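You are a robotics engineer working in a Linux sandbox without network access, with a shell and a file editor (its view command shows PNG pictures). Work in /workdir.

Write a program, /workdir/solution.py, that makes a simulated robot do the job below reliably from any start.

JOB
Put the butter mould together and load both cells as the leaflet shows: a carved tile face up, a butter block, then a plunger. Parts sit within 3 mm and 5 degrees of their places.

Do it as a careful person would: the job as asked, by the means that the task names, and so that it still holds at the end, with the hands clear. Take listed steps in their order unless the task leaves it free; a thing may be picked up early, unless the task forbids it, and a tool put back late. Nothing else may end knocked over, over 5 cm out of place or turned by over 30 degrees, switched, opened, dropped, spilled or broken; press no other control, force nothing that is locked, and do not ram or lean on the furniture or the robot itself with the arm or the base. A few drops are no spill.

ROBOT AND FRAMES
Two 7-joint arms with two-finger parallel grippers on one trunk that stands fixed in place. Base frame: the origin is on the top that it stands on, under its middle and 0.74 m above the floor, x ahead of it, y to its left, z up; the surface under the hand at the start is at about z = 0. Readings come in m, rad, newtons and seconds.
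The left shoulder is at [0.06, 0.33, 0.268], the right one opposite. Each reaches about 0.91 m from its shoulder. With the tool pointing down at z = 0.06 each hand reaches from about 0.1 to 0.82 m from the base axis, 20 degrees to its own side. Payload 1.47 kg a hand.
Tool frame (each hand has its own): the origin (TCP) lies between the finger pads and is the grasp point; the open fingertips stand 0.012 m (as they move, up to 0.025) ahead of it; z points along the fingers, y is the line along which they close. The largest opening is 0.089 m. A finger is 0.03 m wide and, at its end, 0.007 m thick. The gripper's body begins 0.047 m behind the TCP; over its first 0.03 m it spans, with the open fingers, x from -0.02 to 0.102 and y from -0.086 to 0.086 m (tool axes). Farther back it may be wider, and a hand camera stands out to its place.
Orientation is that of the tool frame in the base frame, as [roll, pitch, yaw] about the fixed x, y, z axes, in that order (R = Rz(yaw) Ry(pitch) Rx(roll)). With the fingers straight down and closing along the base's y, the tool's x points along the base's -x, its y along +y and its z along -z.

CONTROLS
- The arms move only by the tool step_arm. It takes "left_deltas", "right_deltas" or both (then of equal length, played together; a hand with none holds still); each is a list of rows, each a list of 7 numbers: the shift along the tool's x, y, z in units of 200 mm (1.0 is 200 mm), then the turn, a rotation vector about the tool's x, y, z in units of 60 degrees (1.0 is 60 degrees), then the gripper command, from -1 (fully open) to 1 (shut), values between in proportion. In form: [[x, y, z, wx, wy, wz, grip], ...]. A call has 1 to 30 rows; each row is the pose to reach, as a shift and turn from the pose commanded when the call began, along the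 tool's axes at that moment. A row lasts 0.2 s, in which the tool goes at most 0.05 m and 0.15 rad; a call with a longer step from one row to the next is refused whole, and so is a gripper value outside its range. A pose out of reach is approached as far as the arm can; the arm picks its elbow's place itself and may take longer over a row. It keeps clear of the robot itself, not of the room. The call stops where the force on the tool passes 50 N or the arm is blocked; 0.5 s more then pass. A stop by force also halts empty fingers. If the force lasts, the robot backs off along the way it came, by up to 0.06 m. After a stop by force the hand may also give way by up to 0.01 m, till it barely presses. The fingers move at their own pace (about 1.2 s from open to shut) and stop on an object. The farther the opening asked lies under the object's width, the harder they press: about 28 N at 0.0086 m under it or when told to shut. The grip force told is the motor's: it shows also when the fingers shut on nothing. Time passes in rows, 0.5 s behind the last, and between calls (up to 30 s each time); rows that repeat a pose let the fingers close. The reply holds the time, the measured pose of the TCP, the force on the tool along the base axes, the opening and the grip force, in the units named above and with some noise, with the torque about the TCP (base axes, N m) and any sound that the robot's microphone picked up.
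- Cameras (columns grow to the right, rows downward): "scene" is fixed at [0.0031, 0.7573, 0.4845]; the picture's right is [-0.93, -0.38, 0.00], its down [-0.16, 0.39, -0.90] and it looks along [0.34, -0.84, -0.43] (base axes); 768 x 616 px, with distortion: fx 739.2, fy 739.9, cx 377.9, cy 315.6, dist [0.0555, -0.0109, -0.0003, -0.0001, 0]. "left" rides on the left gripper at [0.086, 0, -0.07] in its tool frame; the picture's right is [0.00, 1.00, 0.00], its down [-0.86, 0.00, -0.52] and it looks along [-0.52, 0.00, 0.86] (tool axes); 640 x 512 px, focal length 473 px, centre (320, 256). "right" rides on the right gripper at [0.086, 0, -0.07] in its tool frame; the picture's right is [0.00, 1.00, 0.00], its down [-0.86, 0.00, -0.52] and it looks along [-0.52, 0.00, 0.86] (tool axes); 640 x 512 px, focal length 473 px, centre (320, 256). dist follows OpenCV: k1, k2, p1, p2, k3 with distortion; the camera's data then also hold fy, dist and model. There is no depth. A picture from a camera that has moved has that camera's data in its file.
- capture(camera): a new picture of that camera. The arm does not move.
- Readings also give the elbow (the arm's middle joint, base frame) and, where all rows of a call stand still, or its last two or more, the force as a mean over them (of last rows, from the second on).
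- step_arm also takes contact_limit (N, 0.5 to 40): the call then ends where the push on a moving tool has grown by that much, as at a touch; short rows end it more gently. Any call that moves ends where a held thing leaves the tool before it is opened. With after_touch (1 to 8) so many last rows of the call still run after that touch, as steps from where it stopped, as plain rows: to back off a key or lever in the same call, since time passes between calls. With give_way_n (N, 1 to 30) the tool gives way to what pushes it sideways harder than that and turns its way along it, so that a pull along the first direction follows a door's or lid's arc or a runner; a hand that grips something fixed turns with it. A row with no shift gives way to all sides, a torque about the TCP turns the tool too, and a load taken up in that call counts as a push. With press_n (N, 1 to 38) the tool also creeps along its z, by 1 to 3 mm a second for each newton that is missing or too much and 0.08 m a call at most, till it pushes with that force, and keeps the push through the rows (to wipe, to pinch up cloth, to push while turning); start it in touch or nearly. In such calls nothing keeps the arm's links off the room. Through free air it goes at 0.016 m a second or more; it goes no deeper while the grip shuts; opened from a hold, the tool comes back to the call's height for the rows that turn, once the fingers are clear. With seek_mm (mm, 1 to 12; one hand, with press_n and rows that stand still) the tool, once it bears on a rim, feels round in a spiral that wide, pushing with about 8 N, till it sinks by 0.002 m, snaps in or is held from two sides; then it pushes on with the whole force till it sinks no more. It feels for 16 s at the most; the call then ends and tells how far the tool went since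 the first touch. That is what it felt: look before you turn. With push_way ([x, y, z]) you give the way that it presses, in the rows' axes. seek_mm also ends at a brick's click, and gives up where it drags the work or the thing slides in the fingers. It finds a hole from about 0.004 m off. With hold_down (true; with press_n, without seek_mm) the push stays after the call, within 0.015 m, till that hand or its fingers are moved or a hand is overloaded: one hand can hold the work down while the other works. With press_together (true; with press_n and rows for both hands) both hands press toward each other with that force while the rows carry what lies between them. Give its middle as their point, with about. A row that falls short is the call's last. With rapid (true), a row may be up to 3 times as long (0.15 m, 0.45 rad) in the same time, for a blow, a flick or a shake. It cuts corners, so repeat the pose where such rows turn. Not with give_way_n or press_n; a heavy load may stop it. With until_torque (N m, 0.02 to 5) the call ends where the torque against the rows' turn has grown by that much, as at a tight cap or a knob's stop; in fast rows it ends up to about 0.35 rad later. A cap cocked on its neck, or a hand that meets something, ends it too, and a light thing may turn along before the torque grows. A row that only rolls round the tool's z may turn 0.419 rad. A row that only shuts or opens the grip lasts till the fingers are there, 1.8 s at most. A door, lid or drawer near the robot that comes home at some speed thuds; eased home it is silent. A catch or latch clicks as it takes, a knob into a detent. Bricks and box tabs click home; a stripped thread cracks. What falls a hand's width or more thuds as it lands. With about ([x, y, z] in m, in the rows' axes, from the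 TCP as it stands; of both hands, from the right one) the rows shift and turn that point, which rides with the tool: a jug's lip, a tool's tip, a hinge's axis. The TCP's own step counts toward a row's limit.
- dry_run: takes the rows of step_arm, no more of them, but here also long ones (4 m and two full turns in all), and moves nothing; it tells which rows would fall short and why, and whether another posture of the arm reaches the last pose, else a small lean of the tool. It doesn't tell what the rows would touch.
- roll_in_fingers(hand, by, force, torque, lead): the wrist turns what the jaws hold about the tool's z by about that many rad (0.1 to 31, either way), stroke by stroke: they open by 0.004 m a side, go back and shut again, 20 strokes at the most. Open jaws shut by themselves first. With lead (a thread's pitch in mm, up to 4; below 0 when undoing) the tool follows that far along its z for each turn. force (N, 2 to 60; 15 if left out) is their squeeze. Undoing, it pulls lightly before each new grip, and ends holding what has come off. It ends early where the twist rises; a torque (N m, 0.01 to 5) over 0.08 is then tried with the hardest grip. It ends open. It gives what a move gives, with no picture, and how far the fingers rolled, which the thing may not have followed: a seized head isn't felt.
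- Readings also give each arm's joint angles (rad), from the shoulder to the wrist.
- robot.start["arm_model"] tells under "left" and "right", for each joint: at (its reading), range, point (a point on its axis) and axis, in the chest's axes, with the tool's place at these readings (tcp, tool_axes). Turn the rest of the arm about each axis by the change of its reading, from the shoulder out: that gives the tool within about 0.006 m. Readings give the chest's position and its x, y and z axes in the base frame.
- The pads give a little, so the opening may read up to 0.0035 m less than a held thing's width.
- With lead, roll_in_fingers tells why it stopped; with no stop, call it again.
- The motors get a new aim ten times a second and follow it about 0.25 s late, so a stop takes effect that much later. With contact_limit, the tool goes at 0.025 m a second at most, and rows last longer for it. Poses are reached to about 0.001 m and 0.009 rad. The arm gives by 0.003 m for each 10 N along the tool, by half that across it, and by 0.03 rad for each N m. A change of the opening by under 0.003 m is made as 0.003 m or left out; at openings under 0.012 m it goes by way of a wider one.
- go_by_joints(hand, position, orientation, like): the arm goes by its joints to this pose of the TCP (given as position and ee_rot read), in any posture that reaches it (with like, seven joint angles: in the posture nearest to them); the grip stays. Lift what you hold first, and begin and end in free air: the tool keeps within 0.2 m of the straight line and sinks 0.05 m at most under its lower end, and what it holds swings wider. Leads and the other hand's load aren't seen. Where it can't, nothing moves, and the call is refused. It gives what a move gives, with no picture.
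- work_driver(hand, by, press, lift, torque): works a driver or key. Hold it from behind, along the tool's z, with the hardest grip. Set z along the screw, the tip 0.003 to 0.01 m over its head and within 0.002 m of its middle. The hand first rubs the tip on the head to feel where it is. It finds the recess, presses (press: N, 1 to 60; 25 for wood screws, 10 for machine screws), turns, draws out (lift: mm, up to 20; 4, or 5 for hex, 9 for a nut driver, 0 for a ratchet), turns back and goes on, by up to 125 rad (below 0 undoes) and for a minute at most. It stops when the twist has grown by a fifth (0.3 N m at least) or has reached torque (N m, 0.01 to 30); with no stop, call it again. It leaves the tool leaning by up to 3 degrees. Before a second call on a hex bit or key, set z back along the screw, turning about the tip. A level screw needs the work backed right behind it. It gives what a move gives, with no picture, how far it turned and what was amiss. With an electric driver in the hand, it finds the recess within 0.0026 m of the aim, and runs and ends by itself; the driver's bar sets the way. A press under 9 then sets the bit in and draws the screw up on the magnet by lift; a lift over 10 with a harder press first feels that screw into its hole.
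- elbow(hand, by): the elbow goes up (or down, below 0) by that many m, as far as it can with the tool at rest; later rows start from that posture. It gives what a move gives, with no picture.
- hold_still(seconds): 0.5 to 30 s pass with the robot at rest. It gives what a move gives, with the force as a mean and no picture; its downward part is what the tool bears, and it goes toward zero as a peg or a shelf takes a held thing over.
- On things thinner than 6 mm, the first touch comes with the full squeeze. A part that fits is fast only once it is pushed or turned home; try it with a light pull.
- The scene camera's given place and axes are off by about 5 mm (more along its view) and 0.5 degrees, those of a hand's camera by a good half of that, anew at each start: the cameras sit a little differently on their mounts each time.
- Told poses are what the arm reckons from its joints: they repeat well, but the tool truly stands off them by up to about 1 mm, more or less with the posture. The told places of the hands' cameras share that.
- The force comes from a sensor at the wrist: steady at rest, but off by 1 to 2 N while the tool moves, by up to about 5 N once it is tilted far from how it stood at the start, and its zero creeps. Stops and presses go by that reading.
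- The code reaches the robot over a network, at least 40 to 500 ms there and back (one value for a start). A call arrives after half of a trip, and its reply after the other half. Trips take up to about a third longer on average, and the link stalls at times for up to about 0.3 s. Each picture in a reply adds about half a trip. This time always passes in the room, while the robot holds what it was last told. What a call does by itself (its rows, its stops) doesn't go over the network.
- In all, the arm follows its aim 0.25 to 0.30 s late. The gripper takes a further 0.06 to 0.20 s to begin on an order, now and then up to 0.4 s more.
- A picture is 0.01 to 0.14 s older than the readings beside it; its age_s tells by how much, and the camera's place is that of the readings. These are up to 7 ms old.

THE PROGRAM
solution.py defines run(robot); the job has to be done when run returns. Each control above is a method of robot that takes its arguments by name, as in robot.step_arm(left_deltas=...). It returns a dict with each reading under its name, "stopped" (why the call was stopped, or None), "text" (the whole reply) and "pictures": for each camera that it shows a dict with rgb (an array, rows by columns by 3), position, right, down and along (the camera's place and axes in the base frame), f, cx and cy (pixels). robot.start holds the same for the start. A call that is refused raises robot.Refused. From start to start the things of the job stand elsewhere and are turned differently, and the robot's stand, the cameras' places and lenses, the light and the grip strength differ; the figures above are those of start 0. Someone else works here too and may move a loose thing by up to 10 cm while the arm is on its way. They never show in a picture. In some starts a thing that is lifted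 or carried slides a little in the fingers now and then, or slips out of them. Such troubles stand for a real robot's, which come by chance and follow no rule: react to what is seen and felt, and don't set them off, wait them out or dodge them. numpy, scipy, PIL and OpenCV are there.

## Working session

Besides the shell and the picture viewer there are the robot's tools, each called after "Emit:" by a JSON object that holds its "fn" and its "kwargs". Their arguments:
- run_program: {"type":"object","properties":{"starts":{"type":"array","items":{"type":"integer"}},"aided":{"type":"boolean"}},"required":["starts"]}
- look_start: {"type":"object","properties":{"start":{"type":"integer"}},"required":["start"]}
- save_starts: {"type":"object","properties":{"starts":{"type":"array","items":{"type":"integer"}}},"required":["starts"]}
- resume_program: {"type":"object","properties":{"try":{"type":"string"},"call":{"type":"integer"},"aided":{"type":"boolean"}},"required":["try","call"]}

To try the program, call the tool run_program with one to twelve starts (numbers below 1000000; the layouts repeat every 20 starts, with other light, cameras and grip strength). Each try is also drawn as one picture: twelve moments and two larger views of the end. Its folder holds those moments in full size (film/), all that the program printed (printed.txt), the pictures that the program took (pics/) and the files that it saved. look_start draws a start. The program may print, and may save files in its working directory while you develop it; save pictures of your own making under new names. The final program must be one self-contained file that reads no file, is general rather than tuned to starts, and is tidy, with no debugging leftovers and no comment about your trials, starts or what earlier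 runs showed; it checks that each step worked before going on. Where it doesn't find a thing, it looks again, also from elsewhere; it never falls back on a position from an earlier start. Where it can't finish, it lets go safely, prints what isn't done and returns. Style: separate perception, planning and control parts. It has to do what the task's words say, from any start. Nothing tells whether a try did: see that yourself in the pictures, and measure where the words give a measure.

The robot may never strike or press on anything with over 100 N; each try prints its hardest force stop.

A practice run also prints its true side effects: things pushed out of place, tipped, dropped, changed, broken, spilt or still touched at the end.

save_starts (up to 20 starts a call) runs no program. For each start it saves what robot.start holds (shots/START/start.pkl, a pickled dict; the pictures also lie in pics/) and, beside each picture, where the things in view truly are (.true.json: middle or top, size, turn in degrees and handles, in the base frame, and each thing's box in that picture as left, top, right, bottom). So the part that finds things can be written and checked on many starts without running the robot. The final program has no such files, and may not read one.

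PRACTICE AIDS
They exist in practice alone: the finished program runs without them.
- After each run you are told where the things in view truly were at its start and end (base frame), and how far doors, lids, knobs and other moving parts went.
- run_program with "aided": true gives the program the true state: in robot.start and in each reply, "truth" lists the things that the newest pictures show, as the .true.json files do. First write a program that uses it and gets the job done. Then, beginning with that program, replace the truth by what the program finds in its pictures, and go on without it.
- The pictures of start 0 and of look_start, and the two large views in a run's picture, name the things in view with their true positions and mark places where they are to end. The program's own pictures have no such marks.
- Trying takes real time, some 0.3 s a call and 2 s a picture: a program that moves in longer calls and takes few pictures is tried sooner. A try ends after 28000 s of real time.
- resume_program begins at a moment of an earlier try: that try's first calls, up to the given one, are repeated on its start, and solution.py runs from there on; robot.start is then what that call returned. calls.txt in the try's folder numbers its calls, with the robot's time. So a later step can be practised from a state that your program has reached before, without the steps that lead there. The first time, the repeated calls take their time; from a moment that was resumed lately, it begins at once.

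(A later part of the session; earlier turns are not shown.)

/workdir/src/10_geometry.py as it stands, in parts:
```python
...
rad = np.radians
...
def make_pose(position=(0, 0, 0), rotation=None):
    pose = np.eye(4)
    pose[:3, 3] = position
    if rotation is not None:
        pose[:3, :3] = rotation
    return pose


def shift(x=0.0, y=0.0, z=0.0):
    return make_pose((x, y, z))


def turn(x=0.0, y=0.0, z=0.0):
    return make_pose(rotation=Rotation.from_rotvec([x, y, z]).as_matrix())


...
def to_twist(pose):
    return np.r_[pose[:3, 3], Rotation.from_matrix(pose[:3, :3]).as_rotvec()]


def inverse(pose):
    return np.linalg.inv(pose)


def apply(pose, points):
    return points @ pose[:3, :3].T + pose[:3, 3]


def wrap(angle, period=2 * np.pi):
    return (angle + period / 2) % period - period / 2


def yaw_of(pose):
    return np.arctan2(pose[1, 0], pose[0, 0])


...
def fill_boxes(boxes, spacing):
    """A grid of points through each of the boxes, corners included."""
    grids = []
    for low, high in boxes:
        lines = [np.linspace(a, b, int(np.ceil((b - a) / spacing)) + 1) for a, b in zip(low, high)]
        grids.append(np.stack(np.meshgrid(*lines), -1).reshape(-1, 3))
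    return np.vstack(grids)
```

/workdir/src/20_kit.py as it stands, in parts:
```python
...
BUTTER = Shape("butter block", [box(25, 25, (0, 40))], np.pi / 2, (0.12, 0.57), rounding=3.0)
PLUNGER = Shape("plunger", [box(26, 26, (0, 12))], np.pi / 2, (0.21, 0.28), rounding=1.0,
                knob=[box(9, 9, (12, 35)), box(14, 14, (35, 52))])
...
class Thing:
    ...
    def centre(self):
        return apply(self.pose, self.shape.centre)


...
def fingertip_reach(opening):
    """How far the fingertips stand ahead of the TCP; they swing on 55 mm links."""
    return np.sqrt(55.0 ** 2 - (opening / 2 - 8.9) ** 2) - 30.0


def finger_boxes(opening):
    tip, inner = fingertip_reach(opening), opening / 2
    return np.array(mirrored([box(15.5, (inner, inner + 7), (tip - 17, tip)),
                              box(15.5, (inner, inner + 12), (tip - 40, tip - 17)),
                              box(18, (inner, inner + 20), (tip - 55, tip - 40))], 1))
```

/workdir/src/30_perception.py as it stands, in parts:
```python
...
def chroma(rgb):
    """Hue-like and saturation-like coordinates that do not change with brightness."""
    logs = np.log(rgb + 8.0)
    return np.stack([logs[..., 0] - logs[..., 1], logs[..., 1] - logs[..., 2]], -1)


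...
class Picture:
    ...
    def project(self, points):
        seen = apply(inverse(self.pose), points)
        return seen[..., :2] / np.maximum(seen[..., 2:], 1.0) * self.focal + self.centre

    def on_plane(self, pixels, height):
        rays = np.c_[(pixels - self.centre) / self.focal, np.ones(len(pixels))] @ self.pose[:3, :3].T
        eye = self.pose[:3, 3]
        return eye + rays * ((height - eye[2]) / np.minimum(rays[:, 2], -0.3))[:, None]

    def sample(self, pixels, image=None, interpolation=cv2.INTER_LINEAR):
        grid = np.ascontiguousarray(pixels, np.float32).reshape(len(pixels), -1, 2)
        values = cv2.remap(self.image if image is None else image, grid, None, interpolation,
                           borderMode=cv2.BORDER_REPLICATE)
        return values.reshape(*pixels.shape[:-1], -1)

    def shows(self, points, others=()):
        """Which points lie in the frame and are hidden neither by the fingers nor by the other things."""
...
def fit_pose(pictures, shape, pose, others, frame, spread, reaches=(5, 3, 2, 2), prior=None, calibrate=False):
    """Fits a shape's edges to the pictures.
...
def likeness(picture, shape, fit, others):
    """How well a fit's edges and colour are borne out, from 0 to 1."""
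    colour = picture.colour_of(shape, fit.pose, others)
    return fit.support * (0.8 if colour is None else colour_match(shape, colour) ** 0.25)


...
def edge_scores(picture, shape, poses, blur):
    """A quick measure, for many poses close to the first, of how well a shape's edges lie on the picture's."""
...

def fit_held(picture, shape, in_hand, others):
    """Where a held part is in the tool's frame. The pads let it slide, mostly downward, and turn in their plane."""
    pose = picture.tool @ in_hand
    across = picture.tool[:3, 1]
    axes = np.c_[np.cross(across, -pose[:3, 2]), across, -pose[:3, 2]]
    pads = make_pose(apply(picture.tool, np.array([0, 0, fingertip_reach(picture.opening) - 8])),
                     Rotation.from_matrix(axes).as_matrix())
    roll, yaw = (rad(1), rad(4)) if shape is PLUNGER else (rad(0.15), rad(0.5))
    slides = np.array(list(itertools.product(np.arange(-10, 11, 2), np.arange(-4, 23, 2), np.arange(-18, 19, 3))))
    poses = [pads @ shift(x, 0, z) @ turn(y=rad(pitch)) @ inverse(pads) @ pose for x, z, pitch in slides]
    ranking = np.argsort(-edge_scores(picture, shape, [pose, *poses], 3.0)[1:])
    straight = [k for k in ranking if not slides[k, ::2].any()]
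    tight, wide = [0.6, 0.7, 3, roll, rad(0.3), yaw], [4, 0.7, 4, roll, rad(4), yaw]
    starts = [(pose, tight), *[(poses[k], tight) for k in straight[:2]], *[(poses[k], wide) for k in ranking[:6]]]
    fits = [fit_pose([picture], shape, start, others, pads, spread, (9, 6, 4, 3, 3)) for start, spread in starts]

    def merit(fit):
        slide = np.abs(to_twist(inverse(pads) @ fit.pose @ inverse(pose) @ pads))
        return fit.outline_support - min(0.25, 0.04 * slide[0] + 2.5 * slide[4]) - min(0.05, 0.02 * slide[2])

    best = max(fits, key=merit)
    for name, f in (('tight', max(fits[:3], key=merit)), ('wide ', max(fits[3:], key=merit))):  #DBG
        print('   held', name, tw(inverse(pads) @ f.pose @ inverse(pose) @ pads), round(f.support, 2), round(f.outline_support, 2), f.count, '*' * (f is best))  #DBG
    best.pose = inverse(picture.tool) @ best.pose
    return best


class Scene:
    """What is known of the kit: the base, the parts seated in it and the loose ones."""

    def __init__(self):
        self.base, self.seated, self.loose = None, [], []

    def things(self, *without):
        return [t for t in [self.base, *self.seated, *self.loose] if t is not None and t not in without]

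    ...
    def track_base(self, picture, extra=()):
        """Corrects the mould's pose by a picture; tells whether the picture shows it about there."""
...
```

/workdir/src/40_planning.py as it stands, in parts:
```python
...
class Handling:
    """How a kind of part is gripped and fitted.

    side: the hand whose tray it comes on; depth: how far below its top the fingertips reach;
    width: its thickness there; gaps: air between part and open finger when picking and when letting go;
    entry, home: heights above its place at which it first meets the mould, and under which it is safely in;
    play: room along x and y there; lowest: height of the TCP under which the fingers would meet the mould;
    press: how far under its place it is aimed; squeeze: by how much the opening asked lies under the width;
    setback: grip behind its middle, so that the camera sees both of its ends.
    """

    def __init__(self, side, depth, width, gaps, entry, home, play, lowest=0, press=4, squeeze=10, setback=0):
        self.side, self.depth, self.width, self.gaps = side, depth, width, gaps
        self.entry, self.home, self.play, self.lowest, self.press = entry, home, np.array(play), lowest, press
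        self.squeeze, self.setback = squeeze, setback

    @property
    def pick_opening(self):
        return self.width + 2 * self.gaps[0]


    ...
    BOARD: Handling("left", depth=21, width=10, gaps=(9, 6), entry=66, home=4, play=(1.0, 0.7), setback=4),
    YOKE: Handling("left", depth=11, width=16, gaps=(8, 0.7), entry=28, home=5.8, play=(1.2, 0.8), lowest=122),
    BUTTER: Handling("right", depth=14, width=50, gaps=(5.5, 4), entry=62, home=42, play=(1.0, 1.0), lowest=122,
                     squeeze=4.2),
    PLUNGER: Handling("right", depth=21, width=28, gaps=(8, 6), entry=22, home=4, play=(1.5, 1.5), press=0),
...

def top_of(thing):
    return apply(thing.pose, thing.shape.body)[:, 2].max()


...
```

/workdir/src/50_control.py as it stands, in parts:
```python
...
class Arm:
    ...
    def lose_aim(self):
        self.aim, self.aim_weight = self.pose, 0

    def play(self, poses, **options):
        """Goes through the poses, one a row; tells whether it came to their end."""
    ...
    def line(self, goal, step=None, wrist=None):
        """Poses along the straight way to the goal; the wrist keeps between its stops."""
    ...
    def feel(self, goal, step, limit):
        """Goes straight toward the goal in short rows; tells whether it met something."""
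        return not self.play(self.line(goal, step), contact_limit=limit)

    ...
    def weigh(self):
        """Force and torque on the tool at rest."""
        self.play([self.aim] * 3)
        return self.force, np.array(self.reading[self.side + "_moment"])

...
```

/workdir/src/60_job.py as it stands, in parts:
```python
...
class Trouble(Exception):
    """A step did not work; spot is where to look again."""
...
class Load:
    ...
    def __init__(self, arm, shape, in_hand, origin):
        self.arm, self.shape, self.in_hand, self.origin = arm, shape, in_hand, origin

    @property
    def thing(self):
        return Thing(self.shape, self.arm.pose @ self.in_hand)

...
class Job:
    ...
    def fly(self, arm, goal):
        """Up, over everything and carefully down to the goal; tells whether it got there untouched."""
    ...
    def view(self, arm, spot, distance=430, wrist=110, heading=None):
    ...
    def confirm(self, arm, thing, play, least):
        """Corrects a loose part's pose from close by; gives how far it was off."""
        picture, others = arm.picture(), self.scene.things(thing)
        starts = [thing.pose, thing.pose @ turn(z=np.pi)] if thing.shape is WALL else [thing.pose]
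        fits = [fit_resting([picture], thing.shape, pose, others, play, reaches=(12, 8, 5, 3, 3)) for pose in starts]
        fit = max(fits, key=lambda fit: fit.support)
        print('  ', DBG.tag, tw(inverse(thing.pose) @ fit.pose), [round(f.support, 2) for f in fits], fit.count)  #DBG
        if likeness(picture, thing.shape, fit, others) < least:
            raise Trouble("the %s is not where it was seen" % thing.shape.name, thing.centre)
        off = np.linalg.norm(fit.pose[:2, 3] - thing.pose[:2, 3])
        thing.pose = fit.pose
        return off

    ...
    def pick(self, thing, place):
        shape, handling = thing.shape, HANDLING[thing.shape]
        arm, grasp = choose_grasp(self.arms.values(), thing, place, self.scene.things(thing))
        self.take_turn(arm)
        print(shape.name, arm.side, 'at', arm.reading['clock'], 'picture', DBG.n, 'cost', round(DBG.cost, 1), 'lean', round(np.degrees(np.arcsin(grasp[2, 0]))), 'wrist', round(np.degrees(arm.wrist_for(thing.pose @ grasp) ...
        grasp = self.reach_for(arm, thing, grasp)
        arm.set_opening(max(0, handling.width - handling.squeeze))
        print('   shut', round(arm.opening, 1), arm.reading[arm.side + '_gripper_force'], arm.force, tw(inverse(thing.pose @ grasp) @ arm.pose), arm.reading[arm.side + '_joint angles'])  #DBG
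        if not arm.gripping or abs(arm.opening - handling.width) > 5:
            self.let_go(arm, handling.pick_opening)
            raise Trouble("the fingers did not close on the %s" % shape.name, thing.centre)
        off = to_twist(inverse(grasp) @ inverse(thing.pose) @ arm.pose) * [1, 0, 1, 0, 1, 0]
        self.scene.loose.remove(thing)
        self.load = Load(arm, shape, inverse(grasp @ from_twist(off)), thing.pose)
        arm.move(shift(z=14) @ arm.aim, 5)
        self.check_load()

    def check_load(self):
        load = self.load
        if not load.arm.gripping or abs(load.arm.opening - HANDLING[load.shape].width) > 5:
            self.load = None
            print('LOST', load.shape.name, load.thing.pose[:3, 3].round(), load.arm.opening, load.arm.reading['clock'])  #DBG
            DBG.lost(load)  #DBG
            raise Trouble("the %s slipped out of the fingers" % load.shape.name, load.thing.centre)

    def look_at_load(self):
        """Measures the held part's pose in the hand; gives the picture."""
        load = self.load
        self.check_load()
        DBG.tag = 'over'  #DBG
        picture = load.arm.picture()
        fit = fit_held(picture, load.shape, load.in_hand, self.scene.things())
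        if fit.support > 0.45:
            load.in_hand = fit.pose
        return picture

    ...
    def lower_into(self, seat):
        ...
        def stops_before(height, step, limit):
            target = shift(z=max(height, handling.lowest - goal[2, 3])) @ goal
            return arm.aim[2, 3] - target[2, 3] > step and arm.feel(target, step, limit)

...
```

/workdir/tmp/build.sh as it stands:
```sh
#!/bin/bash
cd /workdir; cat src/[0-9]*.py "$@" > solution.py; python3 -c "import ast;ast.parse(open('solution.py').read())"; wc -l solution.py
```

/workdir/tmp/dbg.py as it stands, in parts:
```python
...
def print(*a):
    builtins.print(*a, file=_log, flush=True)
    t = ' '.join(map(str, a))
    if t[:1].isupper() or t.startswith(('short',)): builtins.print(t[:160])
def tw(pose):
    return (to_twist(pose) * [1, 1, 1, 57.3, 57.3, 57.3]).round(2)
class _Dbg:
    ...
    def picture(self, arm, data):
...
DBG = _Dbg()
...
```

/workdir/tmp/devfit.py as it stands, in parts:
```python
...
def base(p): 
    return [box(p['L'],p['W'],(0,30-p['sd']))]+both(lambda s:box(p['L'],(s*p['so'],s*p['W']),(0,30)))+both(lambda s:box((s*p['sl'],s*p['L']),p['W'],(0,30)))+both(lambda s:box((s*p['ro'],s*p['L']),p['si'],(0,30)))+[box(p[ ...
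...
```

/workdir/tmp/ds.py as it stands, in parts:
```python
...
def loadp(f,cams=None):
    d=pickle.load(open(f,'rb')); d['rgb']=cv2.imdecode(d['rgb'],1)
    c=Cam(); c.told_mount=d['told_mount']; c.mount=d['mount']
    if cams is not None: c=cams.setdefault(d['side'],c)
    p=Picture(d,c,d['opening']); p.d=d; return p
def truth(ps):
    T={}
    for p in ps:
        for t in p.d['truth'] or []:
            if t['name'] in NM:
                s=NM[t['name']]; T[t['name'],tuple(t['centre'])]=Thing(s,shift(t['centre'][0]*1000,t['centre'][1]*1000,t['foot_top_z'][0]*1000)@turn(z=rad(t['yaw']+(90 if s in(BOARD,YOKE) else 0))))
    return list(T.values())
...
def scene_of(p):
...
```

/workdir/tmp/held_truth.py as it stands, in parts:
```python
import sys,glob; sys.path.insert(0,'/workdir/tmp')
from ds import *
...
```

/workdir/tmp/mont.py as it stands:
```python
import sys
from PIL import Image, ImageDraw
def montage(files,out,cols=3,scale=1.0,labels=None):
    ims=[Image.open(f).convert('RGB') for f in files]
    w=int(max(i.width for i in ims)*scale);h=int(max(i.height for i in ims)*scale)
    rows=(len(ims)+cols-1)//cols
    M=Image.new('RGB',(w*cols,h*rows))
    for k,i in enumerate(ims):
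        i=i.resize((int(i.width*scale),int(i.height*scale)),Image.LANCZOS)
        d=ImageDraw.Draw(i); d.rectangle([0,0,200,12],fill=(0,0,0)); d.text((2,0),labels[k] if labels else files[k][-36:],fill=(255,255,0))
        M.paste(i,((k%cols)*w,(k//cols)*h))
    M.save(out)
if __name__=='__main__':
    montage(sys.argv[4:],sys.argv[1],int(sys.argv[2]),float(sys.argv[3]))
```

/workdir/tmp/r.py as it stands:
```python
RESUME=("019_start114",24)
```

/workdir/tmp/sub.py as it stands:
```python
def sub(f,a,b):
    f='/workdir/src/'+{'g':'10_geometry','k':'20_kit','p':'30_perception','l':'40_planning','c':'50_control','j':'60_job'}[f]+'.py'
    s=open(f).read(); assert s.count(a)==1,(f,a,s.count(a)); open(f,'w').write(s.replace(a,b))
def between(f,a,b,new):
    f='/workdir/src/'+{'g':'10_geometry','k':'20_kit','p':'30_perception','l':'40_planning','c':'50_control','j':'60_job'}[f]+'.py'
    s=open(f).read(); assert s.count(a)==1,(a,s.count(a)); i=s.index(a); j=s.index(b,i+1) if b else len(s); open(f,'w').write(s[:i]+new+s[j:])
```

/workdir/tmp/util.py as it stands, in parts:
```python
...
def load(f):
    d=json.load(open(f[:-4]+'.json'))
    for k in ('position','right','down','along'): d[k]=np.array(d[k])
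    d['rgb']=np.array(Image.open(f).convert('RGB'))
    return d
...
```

```bash
cd /workdir && cat > tmp/e1.py <<'E'
import sys; sys.path.insert(0,'/workdir/tmp')
from sub import *
# held part: turned in the fingers only after a knock
between('p','def fit_held(','class Scene:','''def fit_held(picture, shape, in_hand, others, knocked):
    """Where a held part is in the tool's frame. It may have slid down and, if knocked, turned between the pads."""
    pose = picture.tool @ in_hand
    across = picture.tool[:3, 1]
    axes = np.c_[np.cross(across, -pose[:3, 2]), across, -pose[:3, 2]]
    pads = make_pose(apply(picture.tool, np.array([0, 0, fingertip_reach(picture.opening) - 8])),
                     Rotation.from_matrix(axes).as_matrix())
    roll, yaw = (rad(1), rad(4)) if shape is PLUNGER else (rad(0.15), rad(0.5))
    tight, wide = [0.6, 0.7, 3, roll, rad(0.3), yaw], [4, 0.7, 4, roll, rad(4), yaw]

    def likely_slides(sideways, pitches, count):
        poses = [pads @ shift(x, 0, z) @ turn(y=rad(pitch)) @ inverse(pads) @ pose
                 for x, z, pitch in itertools.product(sideways, range(-6, 23, 2), pitches)]
        return [poses[k] for k in np.argsort(-edge_scores(picture, shape, [pose, *poses], 3.0)[1:])[:count]]

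    starts = [(start, tight) for start in [pose, *likely_slides([0], [0], 3)]]
    if knocked:
        starts += [(start, wide) for start in likely_slides(range(-10, 11, 2), range(-18, 19, 3), 6)]
    fits = [fit_pose([picture], shape, start, others, pads, spread, (9, 6, 4, 3, 3)) for start, spread in starts]

    def merit(fit):
        slide = np.abs(to_twist(inverse(pads) @ fit.pose @ inverse(pose) @ pads))
        return fit.outline_support - min(0.25, 0.04 * slide[0] + 2.5 * slide[4]) - min(0.05, 0.02 * slide[2])

    best = max(fits, key=merit)
    for name, f in (('tight', max(fits[:4], key=merit)), ('wide ', max(fits[4:] or [None], key=lambda f: f and merit(f)))):  #DBG
        if f: print('   held', name, tw(inverse(pads) @ f.pose @ inverse(pose) @ pads), round(f.support, 2), round(f.outline_support, 2), f.count, '*' * (f is best))  #DBG
    best.pose = inverse(picture.tool) @ best.pose
    return best


''')
sub('j','''        self.arm, self.shape, self.in_hand, self.origin = arm, shape, in_hand, origin
''','''        self.arm, self.shape, self.in_hand, self.origin = arm, shape, in_hand, origin
        self.knocked = False
''')
sub('j','fit_held(picture, load.shape, load.in_hand, self.scene.things())','fit_held(picture, load.shape, load.in_hand, self.scene.things(), load.knocked and load.shape is not BUTTER)')
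sub('j','''            self.check_load()
        raise Trouble("the %s does not go in" % shape.name)''','''            self.check_load()
            self.load.knocked = True
        raise Trouble("the %s does not go in" % shape.name)''')
# lowest = height of the fingertips
sub('l','lowest: height of the TCP under which the fingers would meet the mould','lowest: height under which the fingertips would meet the mould')
sub('l','play=(1.2, 0.8), lowest=122)','play=(1.2, 0.8), lowest=97)')
sub('l','play=(1.0, 1.0), lowest=122,\n                     squeeze=4.2)','play=(1.0, 1.0), lowest=98.5,\n                     squeeze=3.9)')
sub('l','def top_of(thing):','''def fingertip_height(hand, opening):
    return apply(hand, fill_boxes(finger_boxes(opening), 40.0))[:, 2].min()


def top_of(thing):''')
sub('j','max(height, handling.lowest - goal[2, 3])','max(height, handling.lowest - fingertip_height(goal, arm.opening))')
sub('j','if likeness(picture, thing.shape, fit, others) < least:','if fit.support < least:')
E
python3 tmp/e1.py; cat > tmp/x_drop.py <<'E'

def true_butter(job, arm, seat):
    d = arm.robot.capture(camera=arm.side)
    t = min((t for t in d['truth'] if t['name'] == 'butter block'), key=lambda t: np.linalg.norm(1000 * np.array(t['centre'][:2]) - seat[:2, 3]))
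    return shift(*(1000 * np.array(t['centre']) - [0, 0, 20])) @ turn(z=yaw_of(seat) + wrap(rad(t['yaw']) - yaw_of(seat), np.pi / 2))
def inspect(self, arm, thing):
    scene = self.scene
    release = arm.aim
    seat = thing.pose
    for k, (target, force) in enumerate([(shift(), 3), (shift(2, -2) @ turn(z=rad(2)), 3), (shift(), 2)]):
        self.view(arm, thing.centre, 320)
        pose = true_butter(self, arm, seat)
        print('Before', tw(inverse(seat) @ pose))
        arm.opening_asked = 16
        hand = make_pose(apply(pose, np.array([0, 0, 40])), release[:3, :3]) @ shift(z=-fingertip_reach(16))
        hand = shift(z=82 - fingertip_height(hand, 16)) @ hand
        self.fly(arm, shift(z=5) @ hand)
        f0, _ = arm.weigh()
        met = arm.feel(shift(z=-4) @ hand, 0.5, 1.5)
        f1, _ = arm.weigh()
        print('Touch', met, (arm.pose[2, 3] - hand[2, 3]).round(2), (f1 - f0).round(1), arm.opening)
        arm.play([arm.aim] * 6, press_n=force); arm.lose_aim()
        print('Press', (arm.pose[2, 3] - hand[2, 3]).round(2), (arm.force - f0).round(1))
        goal = seat @ target @ inverse(pose) @ arm.aim
        arm.play(arm.line(goal, 0.6) + [goal] * 2, press_n=force); arm.lose_aim()
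        print('Drag', tw(inverse(goal) @ arm.pose), (arm.force - f0).round(1))
        arm.play([shift(z=height) @ arm.aim for height in (2, 5, 9, 14, 20, 28, 40, 55, 55)])
    self.view(arm, thing.centre, 320)
    print('After', tw(inverse(seat) @ true_butter(self, arm, seat)))
    scene.seated.append(thing)
Job.inspect = inspect
_fit = Job.fit_part
Job.fit_part = lambda job, sh, pl: _fit(job, sh, pl) if sh is BUTTER else (_ for _ in ()).throw(Trouble('end'))
E
echo 'RESUME=("014_start7",74)' > tmp/r.py; tmp/build.sh tmp/dbg.py tmp/resume.py tmp/r.py tmp/x_drop.py
```

```text
1395 solution.py
```

Emit:
{"fn": "resume_program", "kwargs": {"try": "014_start7", "call": 431, "aided": true}}

```text
start 7: the program ran to its end; ended at 870 s after 131 calls; force stops 0; side effects: none; picture: runs/025_start7/film.png
truly, at the start (base frame, m): mould base middle [0.266, -0.041, 0.015], turned -163.0 degrees; long mould wall middle [0.368, 0.321, 0.042], turned -73.0 degrees; long mould wall middle [0.321, 0.307, 0.042], turned 107.0 degrees; cross board middle [0.233, 0.269, 0.041], turned -73.0 degrees; cross board middle [0.247, 0.221, 0.041], turned -73.0 degrees; cross board middle [0.262, 0.174, 0.041], turned -73.0 degrees; mould yoke middle [0.207, 0.382, 0.022], turned -73.0 degrees; mould yoke middle [0.223, 0.329, 0.022], turned -73.0 degrees; carved tile middle [0.343, -0.234, 0.012], turned -81.0 degrees; butter block middle [0.351, -0.329, 0.024], turned -88.0 degrees; butter plunger middle [0.36, -0.423, 0.03], turned -85.0 degrees; carved tile middle [0.232, -0.264, 0.012], turned -104.0 degrees; butter block middle [0.236, -0.361, 0.024], turned 26.0 degrees; butter plunger middle [0.25, -0.433, 0.03], turned -80.0 degrees; print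 tray middle [0.296, -0.334, 0.006], turned -85.0 degrees; mould leaflet middle [0.626, 0.055, 0.133], turned -94.0 degrees
truly, at the end (base frame, m): mould base middle [0.266, -0.041, 0.015], turned -163.0 degrees; long mould wall middle [0.255, -0.008, 0.058], turned -163.0 degrees; long mould wall middle [0.275, -0.075, 0.058], turned 17.0 degrees; cross board middle [0.329, -0.022, 0.067], turned -163.0 degrees; cross board middle [0.203, -0.061, 0.067], turned 17.0 degrees; cross board middle [0.266, -0.041, 0.067], turned 17.0 degrees; mould yoke middle [0.348, -0.017, 0.086], turned -163.0 degrees; mould yoke middle [0.182, -0.067, 0.086], turned -163.0 degrees; butter block middle [0.233, -0.05, 0.062], turned 18.0 degrees; butter plunger middle [0.36, -0.423, 0.03], turned -85.0 degrees; butter block middle [0.297, -0.032, 0.062], turned 19.0 degrees; butter plunger middle [0.25, -0.433, 0.03], turned -80.0 degrees; wall tray middle [0.287, 0.296, 0.006], turned -73.0 degrees; print tray middle [0.296, -0.334, 0.006], turned -85.0 degrees; yellow t-shirt middle [0.26, 0.602, 0.022], its own corners (two of the hem, then the upper outer ends) [[0.283, 0.551, 0.003], [0.254, 0.606, 0.002], [0.322, 0.634, 0.001], [0.145, 0.558, 0.002]], the middle of its top edge [0.225, 0.647, 0.002], 22% lying open
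Before [-1.19  1.36  0.05 -0.   -0.   -1.32]
Touch True -0.14 [-0.2 -0.2  0.2] 15.7
Press -0.74 [-0.1 -0.5  1.8]
Drag [-0.07  0.03  0.35 -0.17 -0.   -0.28] [ 0.7 -0.5  2.3]
Before [ 0.42 -0.19  0.05 -0.   -0.   -0.32]
Touch True 0.06 [-0.1  0.   0.6] 15.7
Press -0.74 [ 0.1 -0.1  2.3]
Drag [ 0.39 -0.05  0.15  0.17 -0.23 -0.09] [ 0.  -0.2  2.7]
Before [ 2.03 -1.74  0.05 -0.   -0.    0.68]
Touch True 0.06 [ 0.2 -0.7  0.2] 15.7
Press -0.14 [ 0.  -0.6  0.6]
Drag [ 0.32  0.16  0.25  0.47 -0.   -0.16] [-0.1 -0.1  0.9]
After [ 1.37 -0.48  0.05 -0.   -0.    0.68]
Before [ 0.52  0.52  0.57 -0.01 -0.    0.76]
Touch True -0.12 [0.3 0.2 0.8] 16.0
Press -1.32 [ 0.2 -0.2  2.8]
Drag [-0.49 -0.13 -0.65  0.01  0.06  0.04] [0.7 0.6 2.8]
Before [-1.68  0.16  0.57 -0.01 -0.    0.76]
Touch True -0.32 [0.2 0.  0.5] 16.0
Press -1.02 [0.8 0.2 2.4]
Drag [ 0.37  0.2   0.01 -0.1   0.29  0.25] [-0.7 -0.5  2.9]
Before [ 1.84 -1.99  0.57 -0.01 -0.    1.76]
Touch True -0.12 [0.4 0.4 0.5] 16.0
Press -0.92 [-0.1  0.1  2.1]
Drag [-0.25 -0.29 -0.63 -0.06  0.   -0.15] [0.1 0.2 1.2]
After [ 0.23 -0.44  0.57 -0.01 -0.    1.76]
Not done end
```

```bash
cd /workdir && python3 - <<'E'
import sys,glob; sys.path.insert(0,'/workdir/tmp')
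from ds import *
from mont import montage
out=[];lab=[]
for f in sorted(glob.glob('/workdir/runs/025_start7/p*.pkl')):
    p=loadp(f)
    if p.d['tag']!='view': continue
    im=p.d['rgb'][256-90:256+90,320-90:320+90]; k=len(out)
    Image.fromarray(cv2.resize(im,None,fx=2.2,fy=2.2,interpolation=cv2.INTER_CUBIC)).save(f'tmp/e{k}.png'); out.append(f'tmp/e{k}.png'); lab.append(f[-7:-4])
montage(out,'tmp/m1.png',4,1.0,lab)
E
```

```text
(no output)
```

View /workdir/tmp/m1.png

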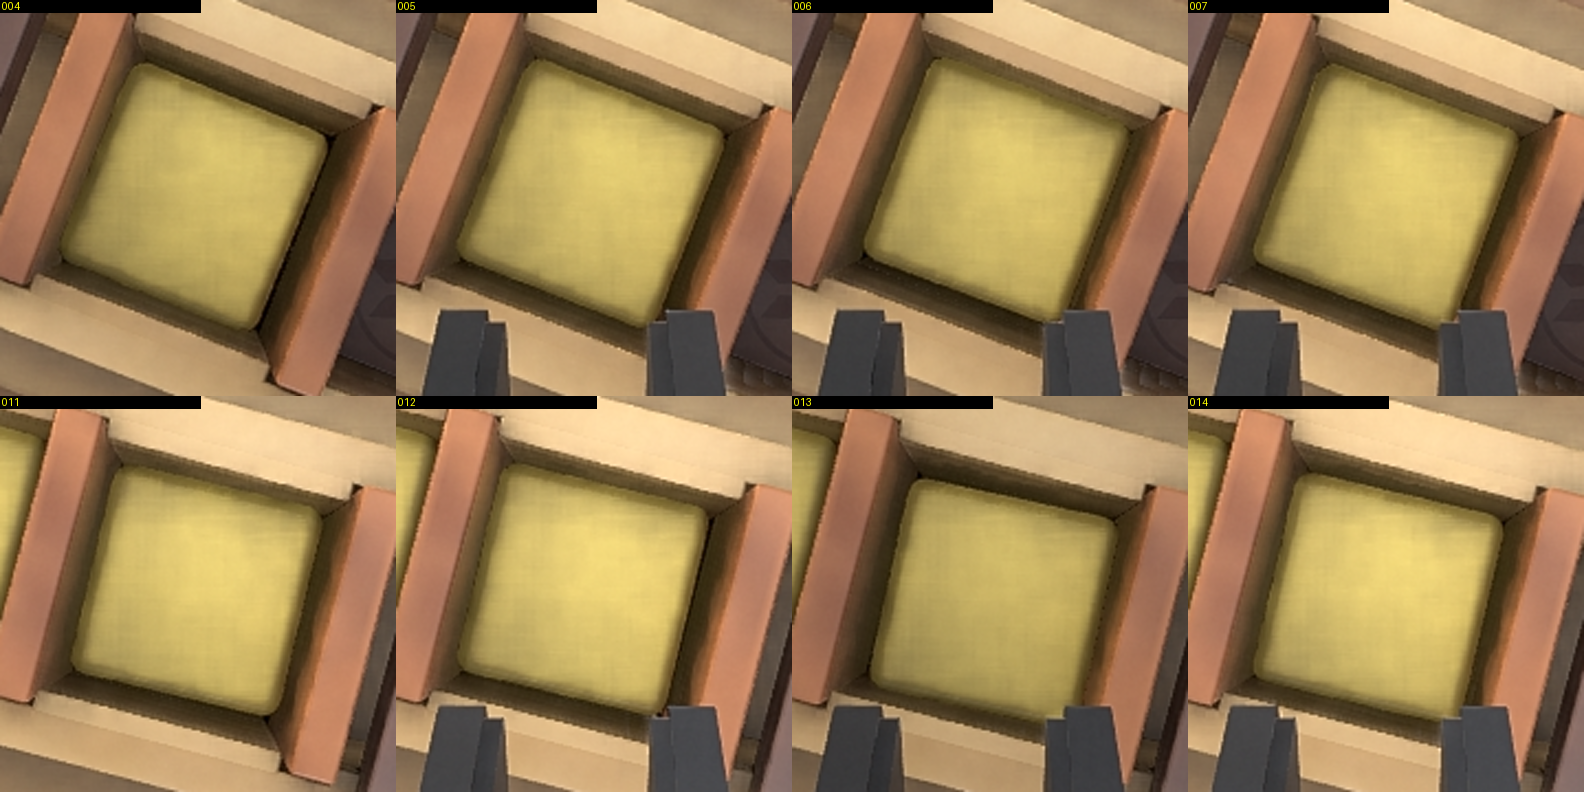

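```bash
cd /workdir && cat > tmp/t16.py <<'E'
import sys,glob; sys.path.insert(0,'/workdir/tmp')
from ds import *
for r in sys.argv[1:]:
  for f in sorted(glob.glob(glob.glob('/workdir/runs/'+r+'*')[0]+'/p*.pkl')):
    p=loadp(f)
    if p.d['tag']not in('view','top'): continue
    s=scene_of(p); s.track_base(p)
    c=p.on_plane(p.centre[None],80)[0]; q=apply(inverse(s.base.pose),c)
    if abs(abs(q[0])-33)>5 or abs(q[1])>5: continue
    seat=s.base.pose@shift(33*np.sign(q[0]),0,42)
    T=[t for t in truth([p]) if t.shape is BUTTER and np.linalg.norm(t.pose[:3,3]-seat[:3,3])<9]
    if not T: continue
    e=tw(inverse(seat)@T[0].pose); o=[]
    for x,y in ((0,0),(2,2),(-2,2),(2,-2),(-2,-2)):
        fit=fit_pose([p],BUTTER,seat@shift(x,y),s.things(),seat,[3,3,0.2,rad(.05),rad(.05),rad(3)],(8,5,3,2,2))
        o.append((fit.support,tw(inverse(seat)@fit.pose)[[0,1,5]]))
    print('R',f[-7:-4],'true',e[:2],*[f'{a:.2f} {b}' for a,b in o])
E
python3 tmp/t16.py 025 | grep '^R'
```

```text
R 004 true [-1.54 -1.79] 0.88 [-0.78 -0.64  0.14] 0.79 [ 1.16  1.83 -0.78] 0.98 [-1.77  1.9  -0.9 ] 0.73 [ 1.15 -0.85 -0.72] 0.95 [-1.79 -0.79 -0.57]
R 005 true [0.21 0.  ] 1.00 [-0.65  0.63  0.2 ] 0.80 [2.11 0.63 0.02] 1.00 [-2.48  0.64 -0.11] 0.82 [ 2.07 -2.   -0.02] 1.00 [-2.45 -2.01 -0.25]
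R 006 true [1.85 1.6 ] 0.84 [ 0.95 -0.37  1.38] 1.00 [0.93 2.16 1.36] 0.87 [-1.62  2.12  1.16] 0.84 [ 0.99 -0.39  1.39] 0.71 [-1.74 -1.81  0.31]
R 007 true [0.28 0.91] 1.00 [-0.32  1.16  0.86] 0.93 [2.66 1.2  0.47] 1.00 [-2.38  1.16  0.45] 0.97 [ 2.77 -1.67  0.35] 1.00 [-2.32 -1.73  0.57]
R 011 true [1.28 0.3 ] 0.98 [0.26 1.4  1.33] 0.98 [0.3  1.43 1.35] 0.98 [-2.3   1.37  1.2 ] 0.90 [ 0.36 -1.05  1.26] 0.84 [-2.23 -1.09  1.08]
R 012 true [-1.25  0.18] 0.78 [1.25 0.95 1.19] 0.78 [1.27 0.98 1.21] 0.98 [-1.47  0.91  1.  ] 0.62 [ 1.34 -1.56  1.25] 0.83 [-1.49 -1.65  1.16]
R 013 true [ 2.14 -2.12] 0.59 [-0.7  -1.36  2.14] 0.87 [1.74 1.65 1.79] 0.69 [-0.82  1.7   1.73] 0.81 [ 1.85 -1.29  2.44] 0.62 [-0.71 -1.4   2.14]
R 014 true [ 0.72 -0.31] 1.00 [-0.22 -0.25  1.72] 1.00 [2.37 2.59 1.51] 0.97 [-0.32  2.45  1.58] 1.00 [ 2.43 -0.19  1.6 ] 1.00 [-0.27 -0.28  1.66]
```

```bash
cd /workdir && cat > tmp/e1.py <<'E'
import sys; sys.path.insert(0,'/workdir/tmp')
from sub import *
sub('p','class Scene:','''def locate_butter(picture, seat):
    """The butter's pose in its cell, from right above, or None. Its round edges show as a fading of the yellow."""
    outward = np.arange(16, 29.1, 0.25)
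    rows, borders = [], []
    for angle, middle in itertools.product(np.arange(4) * np.pi / 2, (-12, 0, 12)):
        strip = np.stack(np.meshgrid(outward, middle + np.arange(-5, 6), [38.0]), -1)[:, :, 0]
        points = apply(seat @ turn(z=angle), strip)
        yellow = (picture.sample(picture.project(points)) @ [0, 1, -0.8]).mean(0)
        inside, outside = yellow[:8].mean(), yellow[8:].min()
        if outside < 0.75 * inside and picture.shows(points[:, -1]).all():
            rows.append([np.cos(angle), np.sin(angle), -middle, 1])
            borders.append(outward[8 + np.argmax(yellow[8:] < (inside + outside) / 2)])
    if len(rows) < 9:
        return None
    x, y, yaw, half = solution = np.linalg.lstsq(rows, borders, rcond=None)[0]
    print('   butter', solution.round(2), np.std(np.array(rows) @ solution - borders).round(2), len(rows))  #DBG
    if abs(half - 24) > 2 or np.std(np.array(rows) @ solution - borders) > 0.8:
        return None
    return seat @ shift(x, y) @ turn(z=yaw)


class Scene:''')
E
python3 tmp/e1.py; python3 - <<'E'
s=open('/workdir/tmp/t16.py').read()
i=s.index("    for x,y in"); s=s[:i]+"    q=locate_butter(p,seat)\n    print('R',f[-7:-4],'true',e[:2],q is not None and tw(inverse(seat)@q)[[0,1,5]])\n"
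open('/workdir/tmp/t16.py','w').write(s)
E
python3 tmp/t16.py 025 | grep -v base
```

```text
   butter [-0.83 -0.04 -0.   23.23] 0.41 12
R 004 true [-1.54 -1.79] [-0.83 -0.04 -0.15]
   butter [-0.21  0.91 -0.   23.23] 0.35 10
R 005 true [0.21 0.  ] [-0.21  0.91 -0.12]
   butter [ 0.95  1.45  0.01 23.08] 0.18 10
R 006 true [1.85 1.6 ] [0.95 1.45 0.72]
   butter [-0.07  1.12 -0.   23.2 ] 0.31 10
R 007 true [0.28 0.91] [-0.07  1.12 -0.24]
   butter [ 0.33  1.    0.02 23.13] 0.21 12
R 011 true [1.28 0.3 ] [0.33 1.   1.34]
   butter [-0.8   0.75  0.02 23.02] 0.21 10
R 012 true [-1.25  0.18] [-0.8   0.75  1.19]
   butter [ 1.46 -0.41  0.04 23.31] 0.24 10
R 013 true [ 2.14 -2.12] [ 1.46 -0.41  2.39]
   butter [-0.1   0.15  0.02 23.2 ] 0.3 10
R 014 true [ 0.72 -0.31] [-0.1   0.15  1.31]
```

```bash
cd /workdir && cat > tmp/t17.py <<'E'
import sys,glob; sys.path.insert(0,'/workdir/tmp')
from ds import *
import matplotlib; matplotlib.use('Agg'); import matplotlib.pyplot as plt
fig,ax=plt.subplots(3,4,figsize=(16,9))
for k,(n,x) in enumerate(((4,-33),(6,-33),(12,33),(13,33))):
    p=loadp(f'/workdir/runs/025_start7/p{n:03d}.pkl'); s=scene_of(p); s.track_base(p); seat=s.base.pose@shift(x,0,42)
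    u=np.arange(16,30,.25)
    for a in range(4):
        strip=np.stack(np.meshgrid(u,np.arange(-8,9),[37.5]),-1)[:,:,0]
        c=p.sample(p.project(apply(seat@turn(z=a*np.pi/2),strip))).mean(0)
        ax[0,k].plot(u,c@[0,1,-.8],label=['+x','+y','-x','-y'][a]); ax[1,k].plot(u,chroma(c)[:,0]); ax[2,k].plot(u,chroma(c)[:,1])
    ax[0,k].legend(); [b.grid() for b in ax[:,k]]
plt.tight_layout(); plt.savefig('/workdir/tmp/m1.png',dpi=80)
E
python3 tmp/t17.py >/dev/null
```

```text
Traceback (most recent call last):
  File "/workdir/tmp/t17.py", line 3, in <module>
    import matplotlib; matplotlib.use('Agg'); import matplotlib.pyplot as plt
    ^^^^^^^^^^^^^^^^^
ModuleNotFoundError: No module named 'matplotlib'
```

View /workdir/tmp/m1.png

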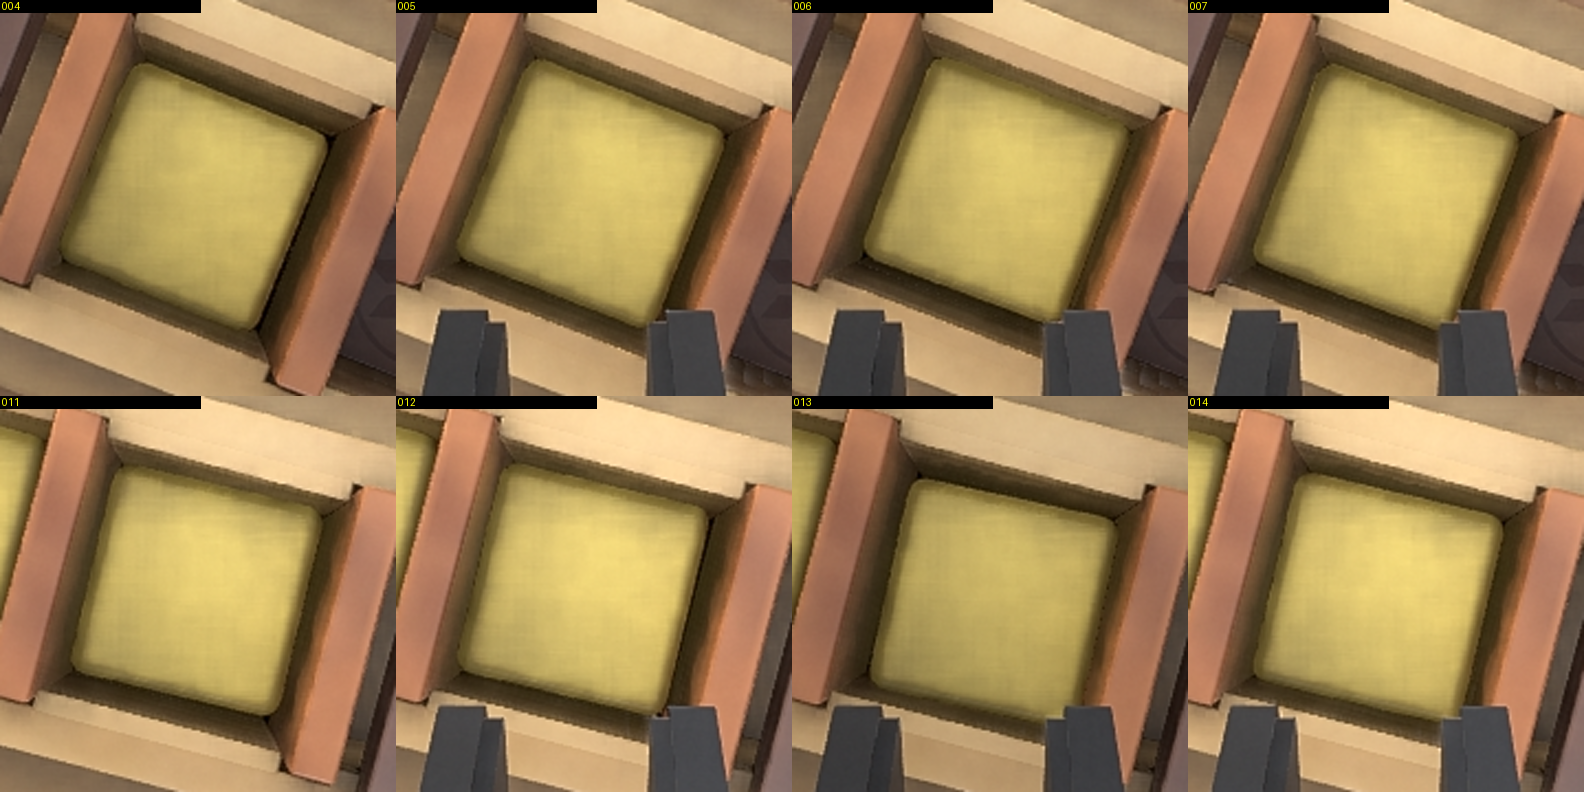

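```bash
cd /workdir && cat > tmp/t17.py <<'E'
import sys,glob; sys.path.insert(0,'/workdir/tmp')
from ds import *
u=np.arange(18,30,.5); print('R    ',' '.join('%3d'%(10*a) for a in u))
for k,(n,x) in enumerate(((4,-33),(13,33))):
    p=loadp(f'/workdir/runs/025_start7/p{n:03d}.pkl'); s=scene_of(p); s.track_base(p); seat=s.base.pose@shift(x,0,42)
    for a in (0,2,1,3):
        strip=np.stack(np.meshgrid(u,np.arange(-8,9),[37.5]),-1)[:,:,0]
        c=p.sample(p.project(apply(seat@turn(z=a*np.pi/2),strip))).mean(0)
        print('R',['+x','+y','-x','-y'][a],'Y',' '.join('%3d'%v for v in c@[0,1,-.8]))
        print('R    h',' '.join('%3d'%v for v in 100*chroma(c)[:,0]))
E
python3 tmp/t17.py | grep ^R
```

```text
R     180 185 190 195 200 205 210 215 220 225 230 235 240 245 250 255 260 265 270 275 280 285 290 295
R +x Y 100  99  97  94  89  82  74  64  55  45  33  19  15  20  23  24  24  25  25  26  29  32  35  38
R    h  11  11  11  12  12  13  15  17  19  21  23  32  33  24  21  22  22  23  26  29  32  35  37  39
R -x Y  89  89  88  87  86  85  83  81  78  74  69  64  57  51  48  45  41  37  35  35  37  39  41  42
R    h  11  11  11  11  11  11  11  11  12  12  12  13  14  15  15  16  18  21  23  25  26  28  29  30
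R +y Y  97  96  94  93  91  89  86  82  77  73  68  61  48  35  29  28  29  30  32  34  36  37  38  41
R    h  11  11  11  11  11  11  11  12  13  14  14  14  16  20  20  20  20  20  20  20  20  21  21  22
R -y Y  86  85  84  83  82  81  80  79  76  73  67  60  54  49  44  39  34  31  30  30  31  31  33  36
R    h  11  11  11  11  11  11  11  11  11  12  12  13  13  13  14  16  18  18  18  18  19  20  20  21
R +x Y  95  95  94  94  94  93  93  92  91  88  84  78  70  61  53  46  41  36  32  31  31  33  36  40
R    h  12  12  12  12  12  12  12  12  12  12  12  12  13  15  17  19  21  24  27  28  30  32  34  36
R -x Y  87  85  83  81  76  70  62  56  52  46  39  31  27  26  25  25  25  25  25  26  27  29  30  30
R    h  11  11  11  11  12  13  14  15  15  15  17  19  19  18  18  18  19  21  22  24  26  28  29  30
R +y Y  92  91  90  87  85  82  78  74  71  66  59  47  35  28  26  25  26  28  30  32  34  36  40  46
R    h  11  11  11  11  11  11  12  13  14  14  15  16  19  20  20  20  20  21  21  21  21  22  21  20
R -y Y  83  82  81  81  80  79  78  77  76  73  69  63  56  50  45  40  35  31  29  28  29  30  33  38
R    h  11  11  11  11  11  11  11  11  11  11  12  12  12  12  13  15  17  20  21  20  20  20  21  21
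```

```bash
cd /workdir && cat > tmp/e1.py <<'E'
import sys; sys.path.insert(0,'/workdir/tmp')
from sub import *
between('p','def locate_butter','class Scene:','''def locate_butter(picture, seat):
    """The butter's pose in its cell, from right above, or None. Its outline is where yellow turns to brown."""
    outward = np.arange(16, 29.6, 0.2)
    rows, borders = [], []
    for angle, middle in itertools.product(np.arange(4) * np.pi / 2, (-12, 0, 12)):
        strip = np.stack(np.meshgrid(outward, middle + np.arange(-5, 6), [37.5]), -1)[:, :, 0]
        points = apply(seat @ turn(z=angle), strip)
        hue = chroma(picture.sample(picture.project(points)).mean(0))[:, 0]
        brown = hue > hue[:10].mean() + 0.055
        if brown.any() and picture.shows(points[:, -1]).all():
            rows.append([np.cos(angle), np.sin(angle), -middle, 1])
            borders.append(outward[brown.argmax()])
    if len(rows) < 9:
        return None
    x, y, yaw, half = solution = np.linalg.lstsq(rows, borders, rcond=None)[0]
    scatter = np.std(np.array(rows) @ solution - borders)
    print('   butter', solution.round(2), scatter.round(2), len(rows))  #DBG
    return seat @ shift(x, y) @ turn(z=yaw) if abs(half - 24.5) < 2 and scatter < 1 else None


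''')
E
python3 tmp/e1.py; python3 tmp/t16.py 025 | grep -v base
```

```text
   butter [-2.1  -0.77 -0.01 24.3 ] 0.6 12
R 004 true [-1.54 -1.79] [-2.1  -0.77 -0.84]
   butter [-1.13  0.81  0.   24.37] 0.53 10
R 005 true [0.21 0.  ] [-1.13  0.81  0.  ]
   butter [ 0.46  2.3   0.01 24.34] 0.44 10
R 006 true [1.85 1.6 ] [0.46 2.3  0.67]
   butter [-0.74  1.38  0.01 24.38] 0.56 10
R 007 true [0.28 0.91] [-0.74  1.38  0.67]
   butter [-0.43  1.4   0.03 24.48] 0.46 12
R 011 true [1.28 0.3 ] [-0.43  1.4   1.43]
   butter [-1.81  0.97  0.03 24.41] 0.44 10
R 012 true [-1.25  0.18] [-1.81  0.97  1.62]
   butter [ 1.22 -1.1   0.04 24.42] 0.36 10
R 013 true [ 2.14 -2.12] [ 1.22 -1.1   2.2 ]
   butter [-0.8  -0.2   0.03 24.46] 0.42 10
R 014 true [ 0.72 -0.31] [-0.8  -0.2   1.53]
```

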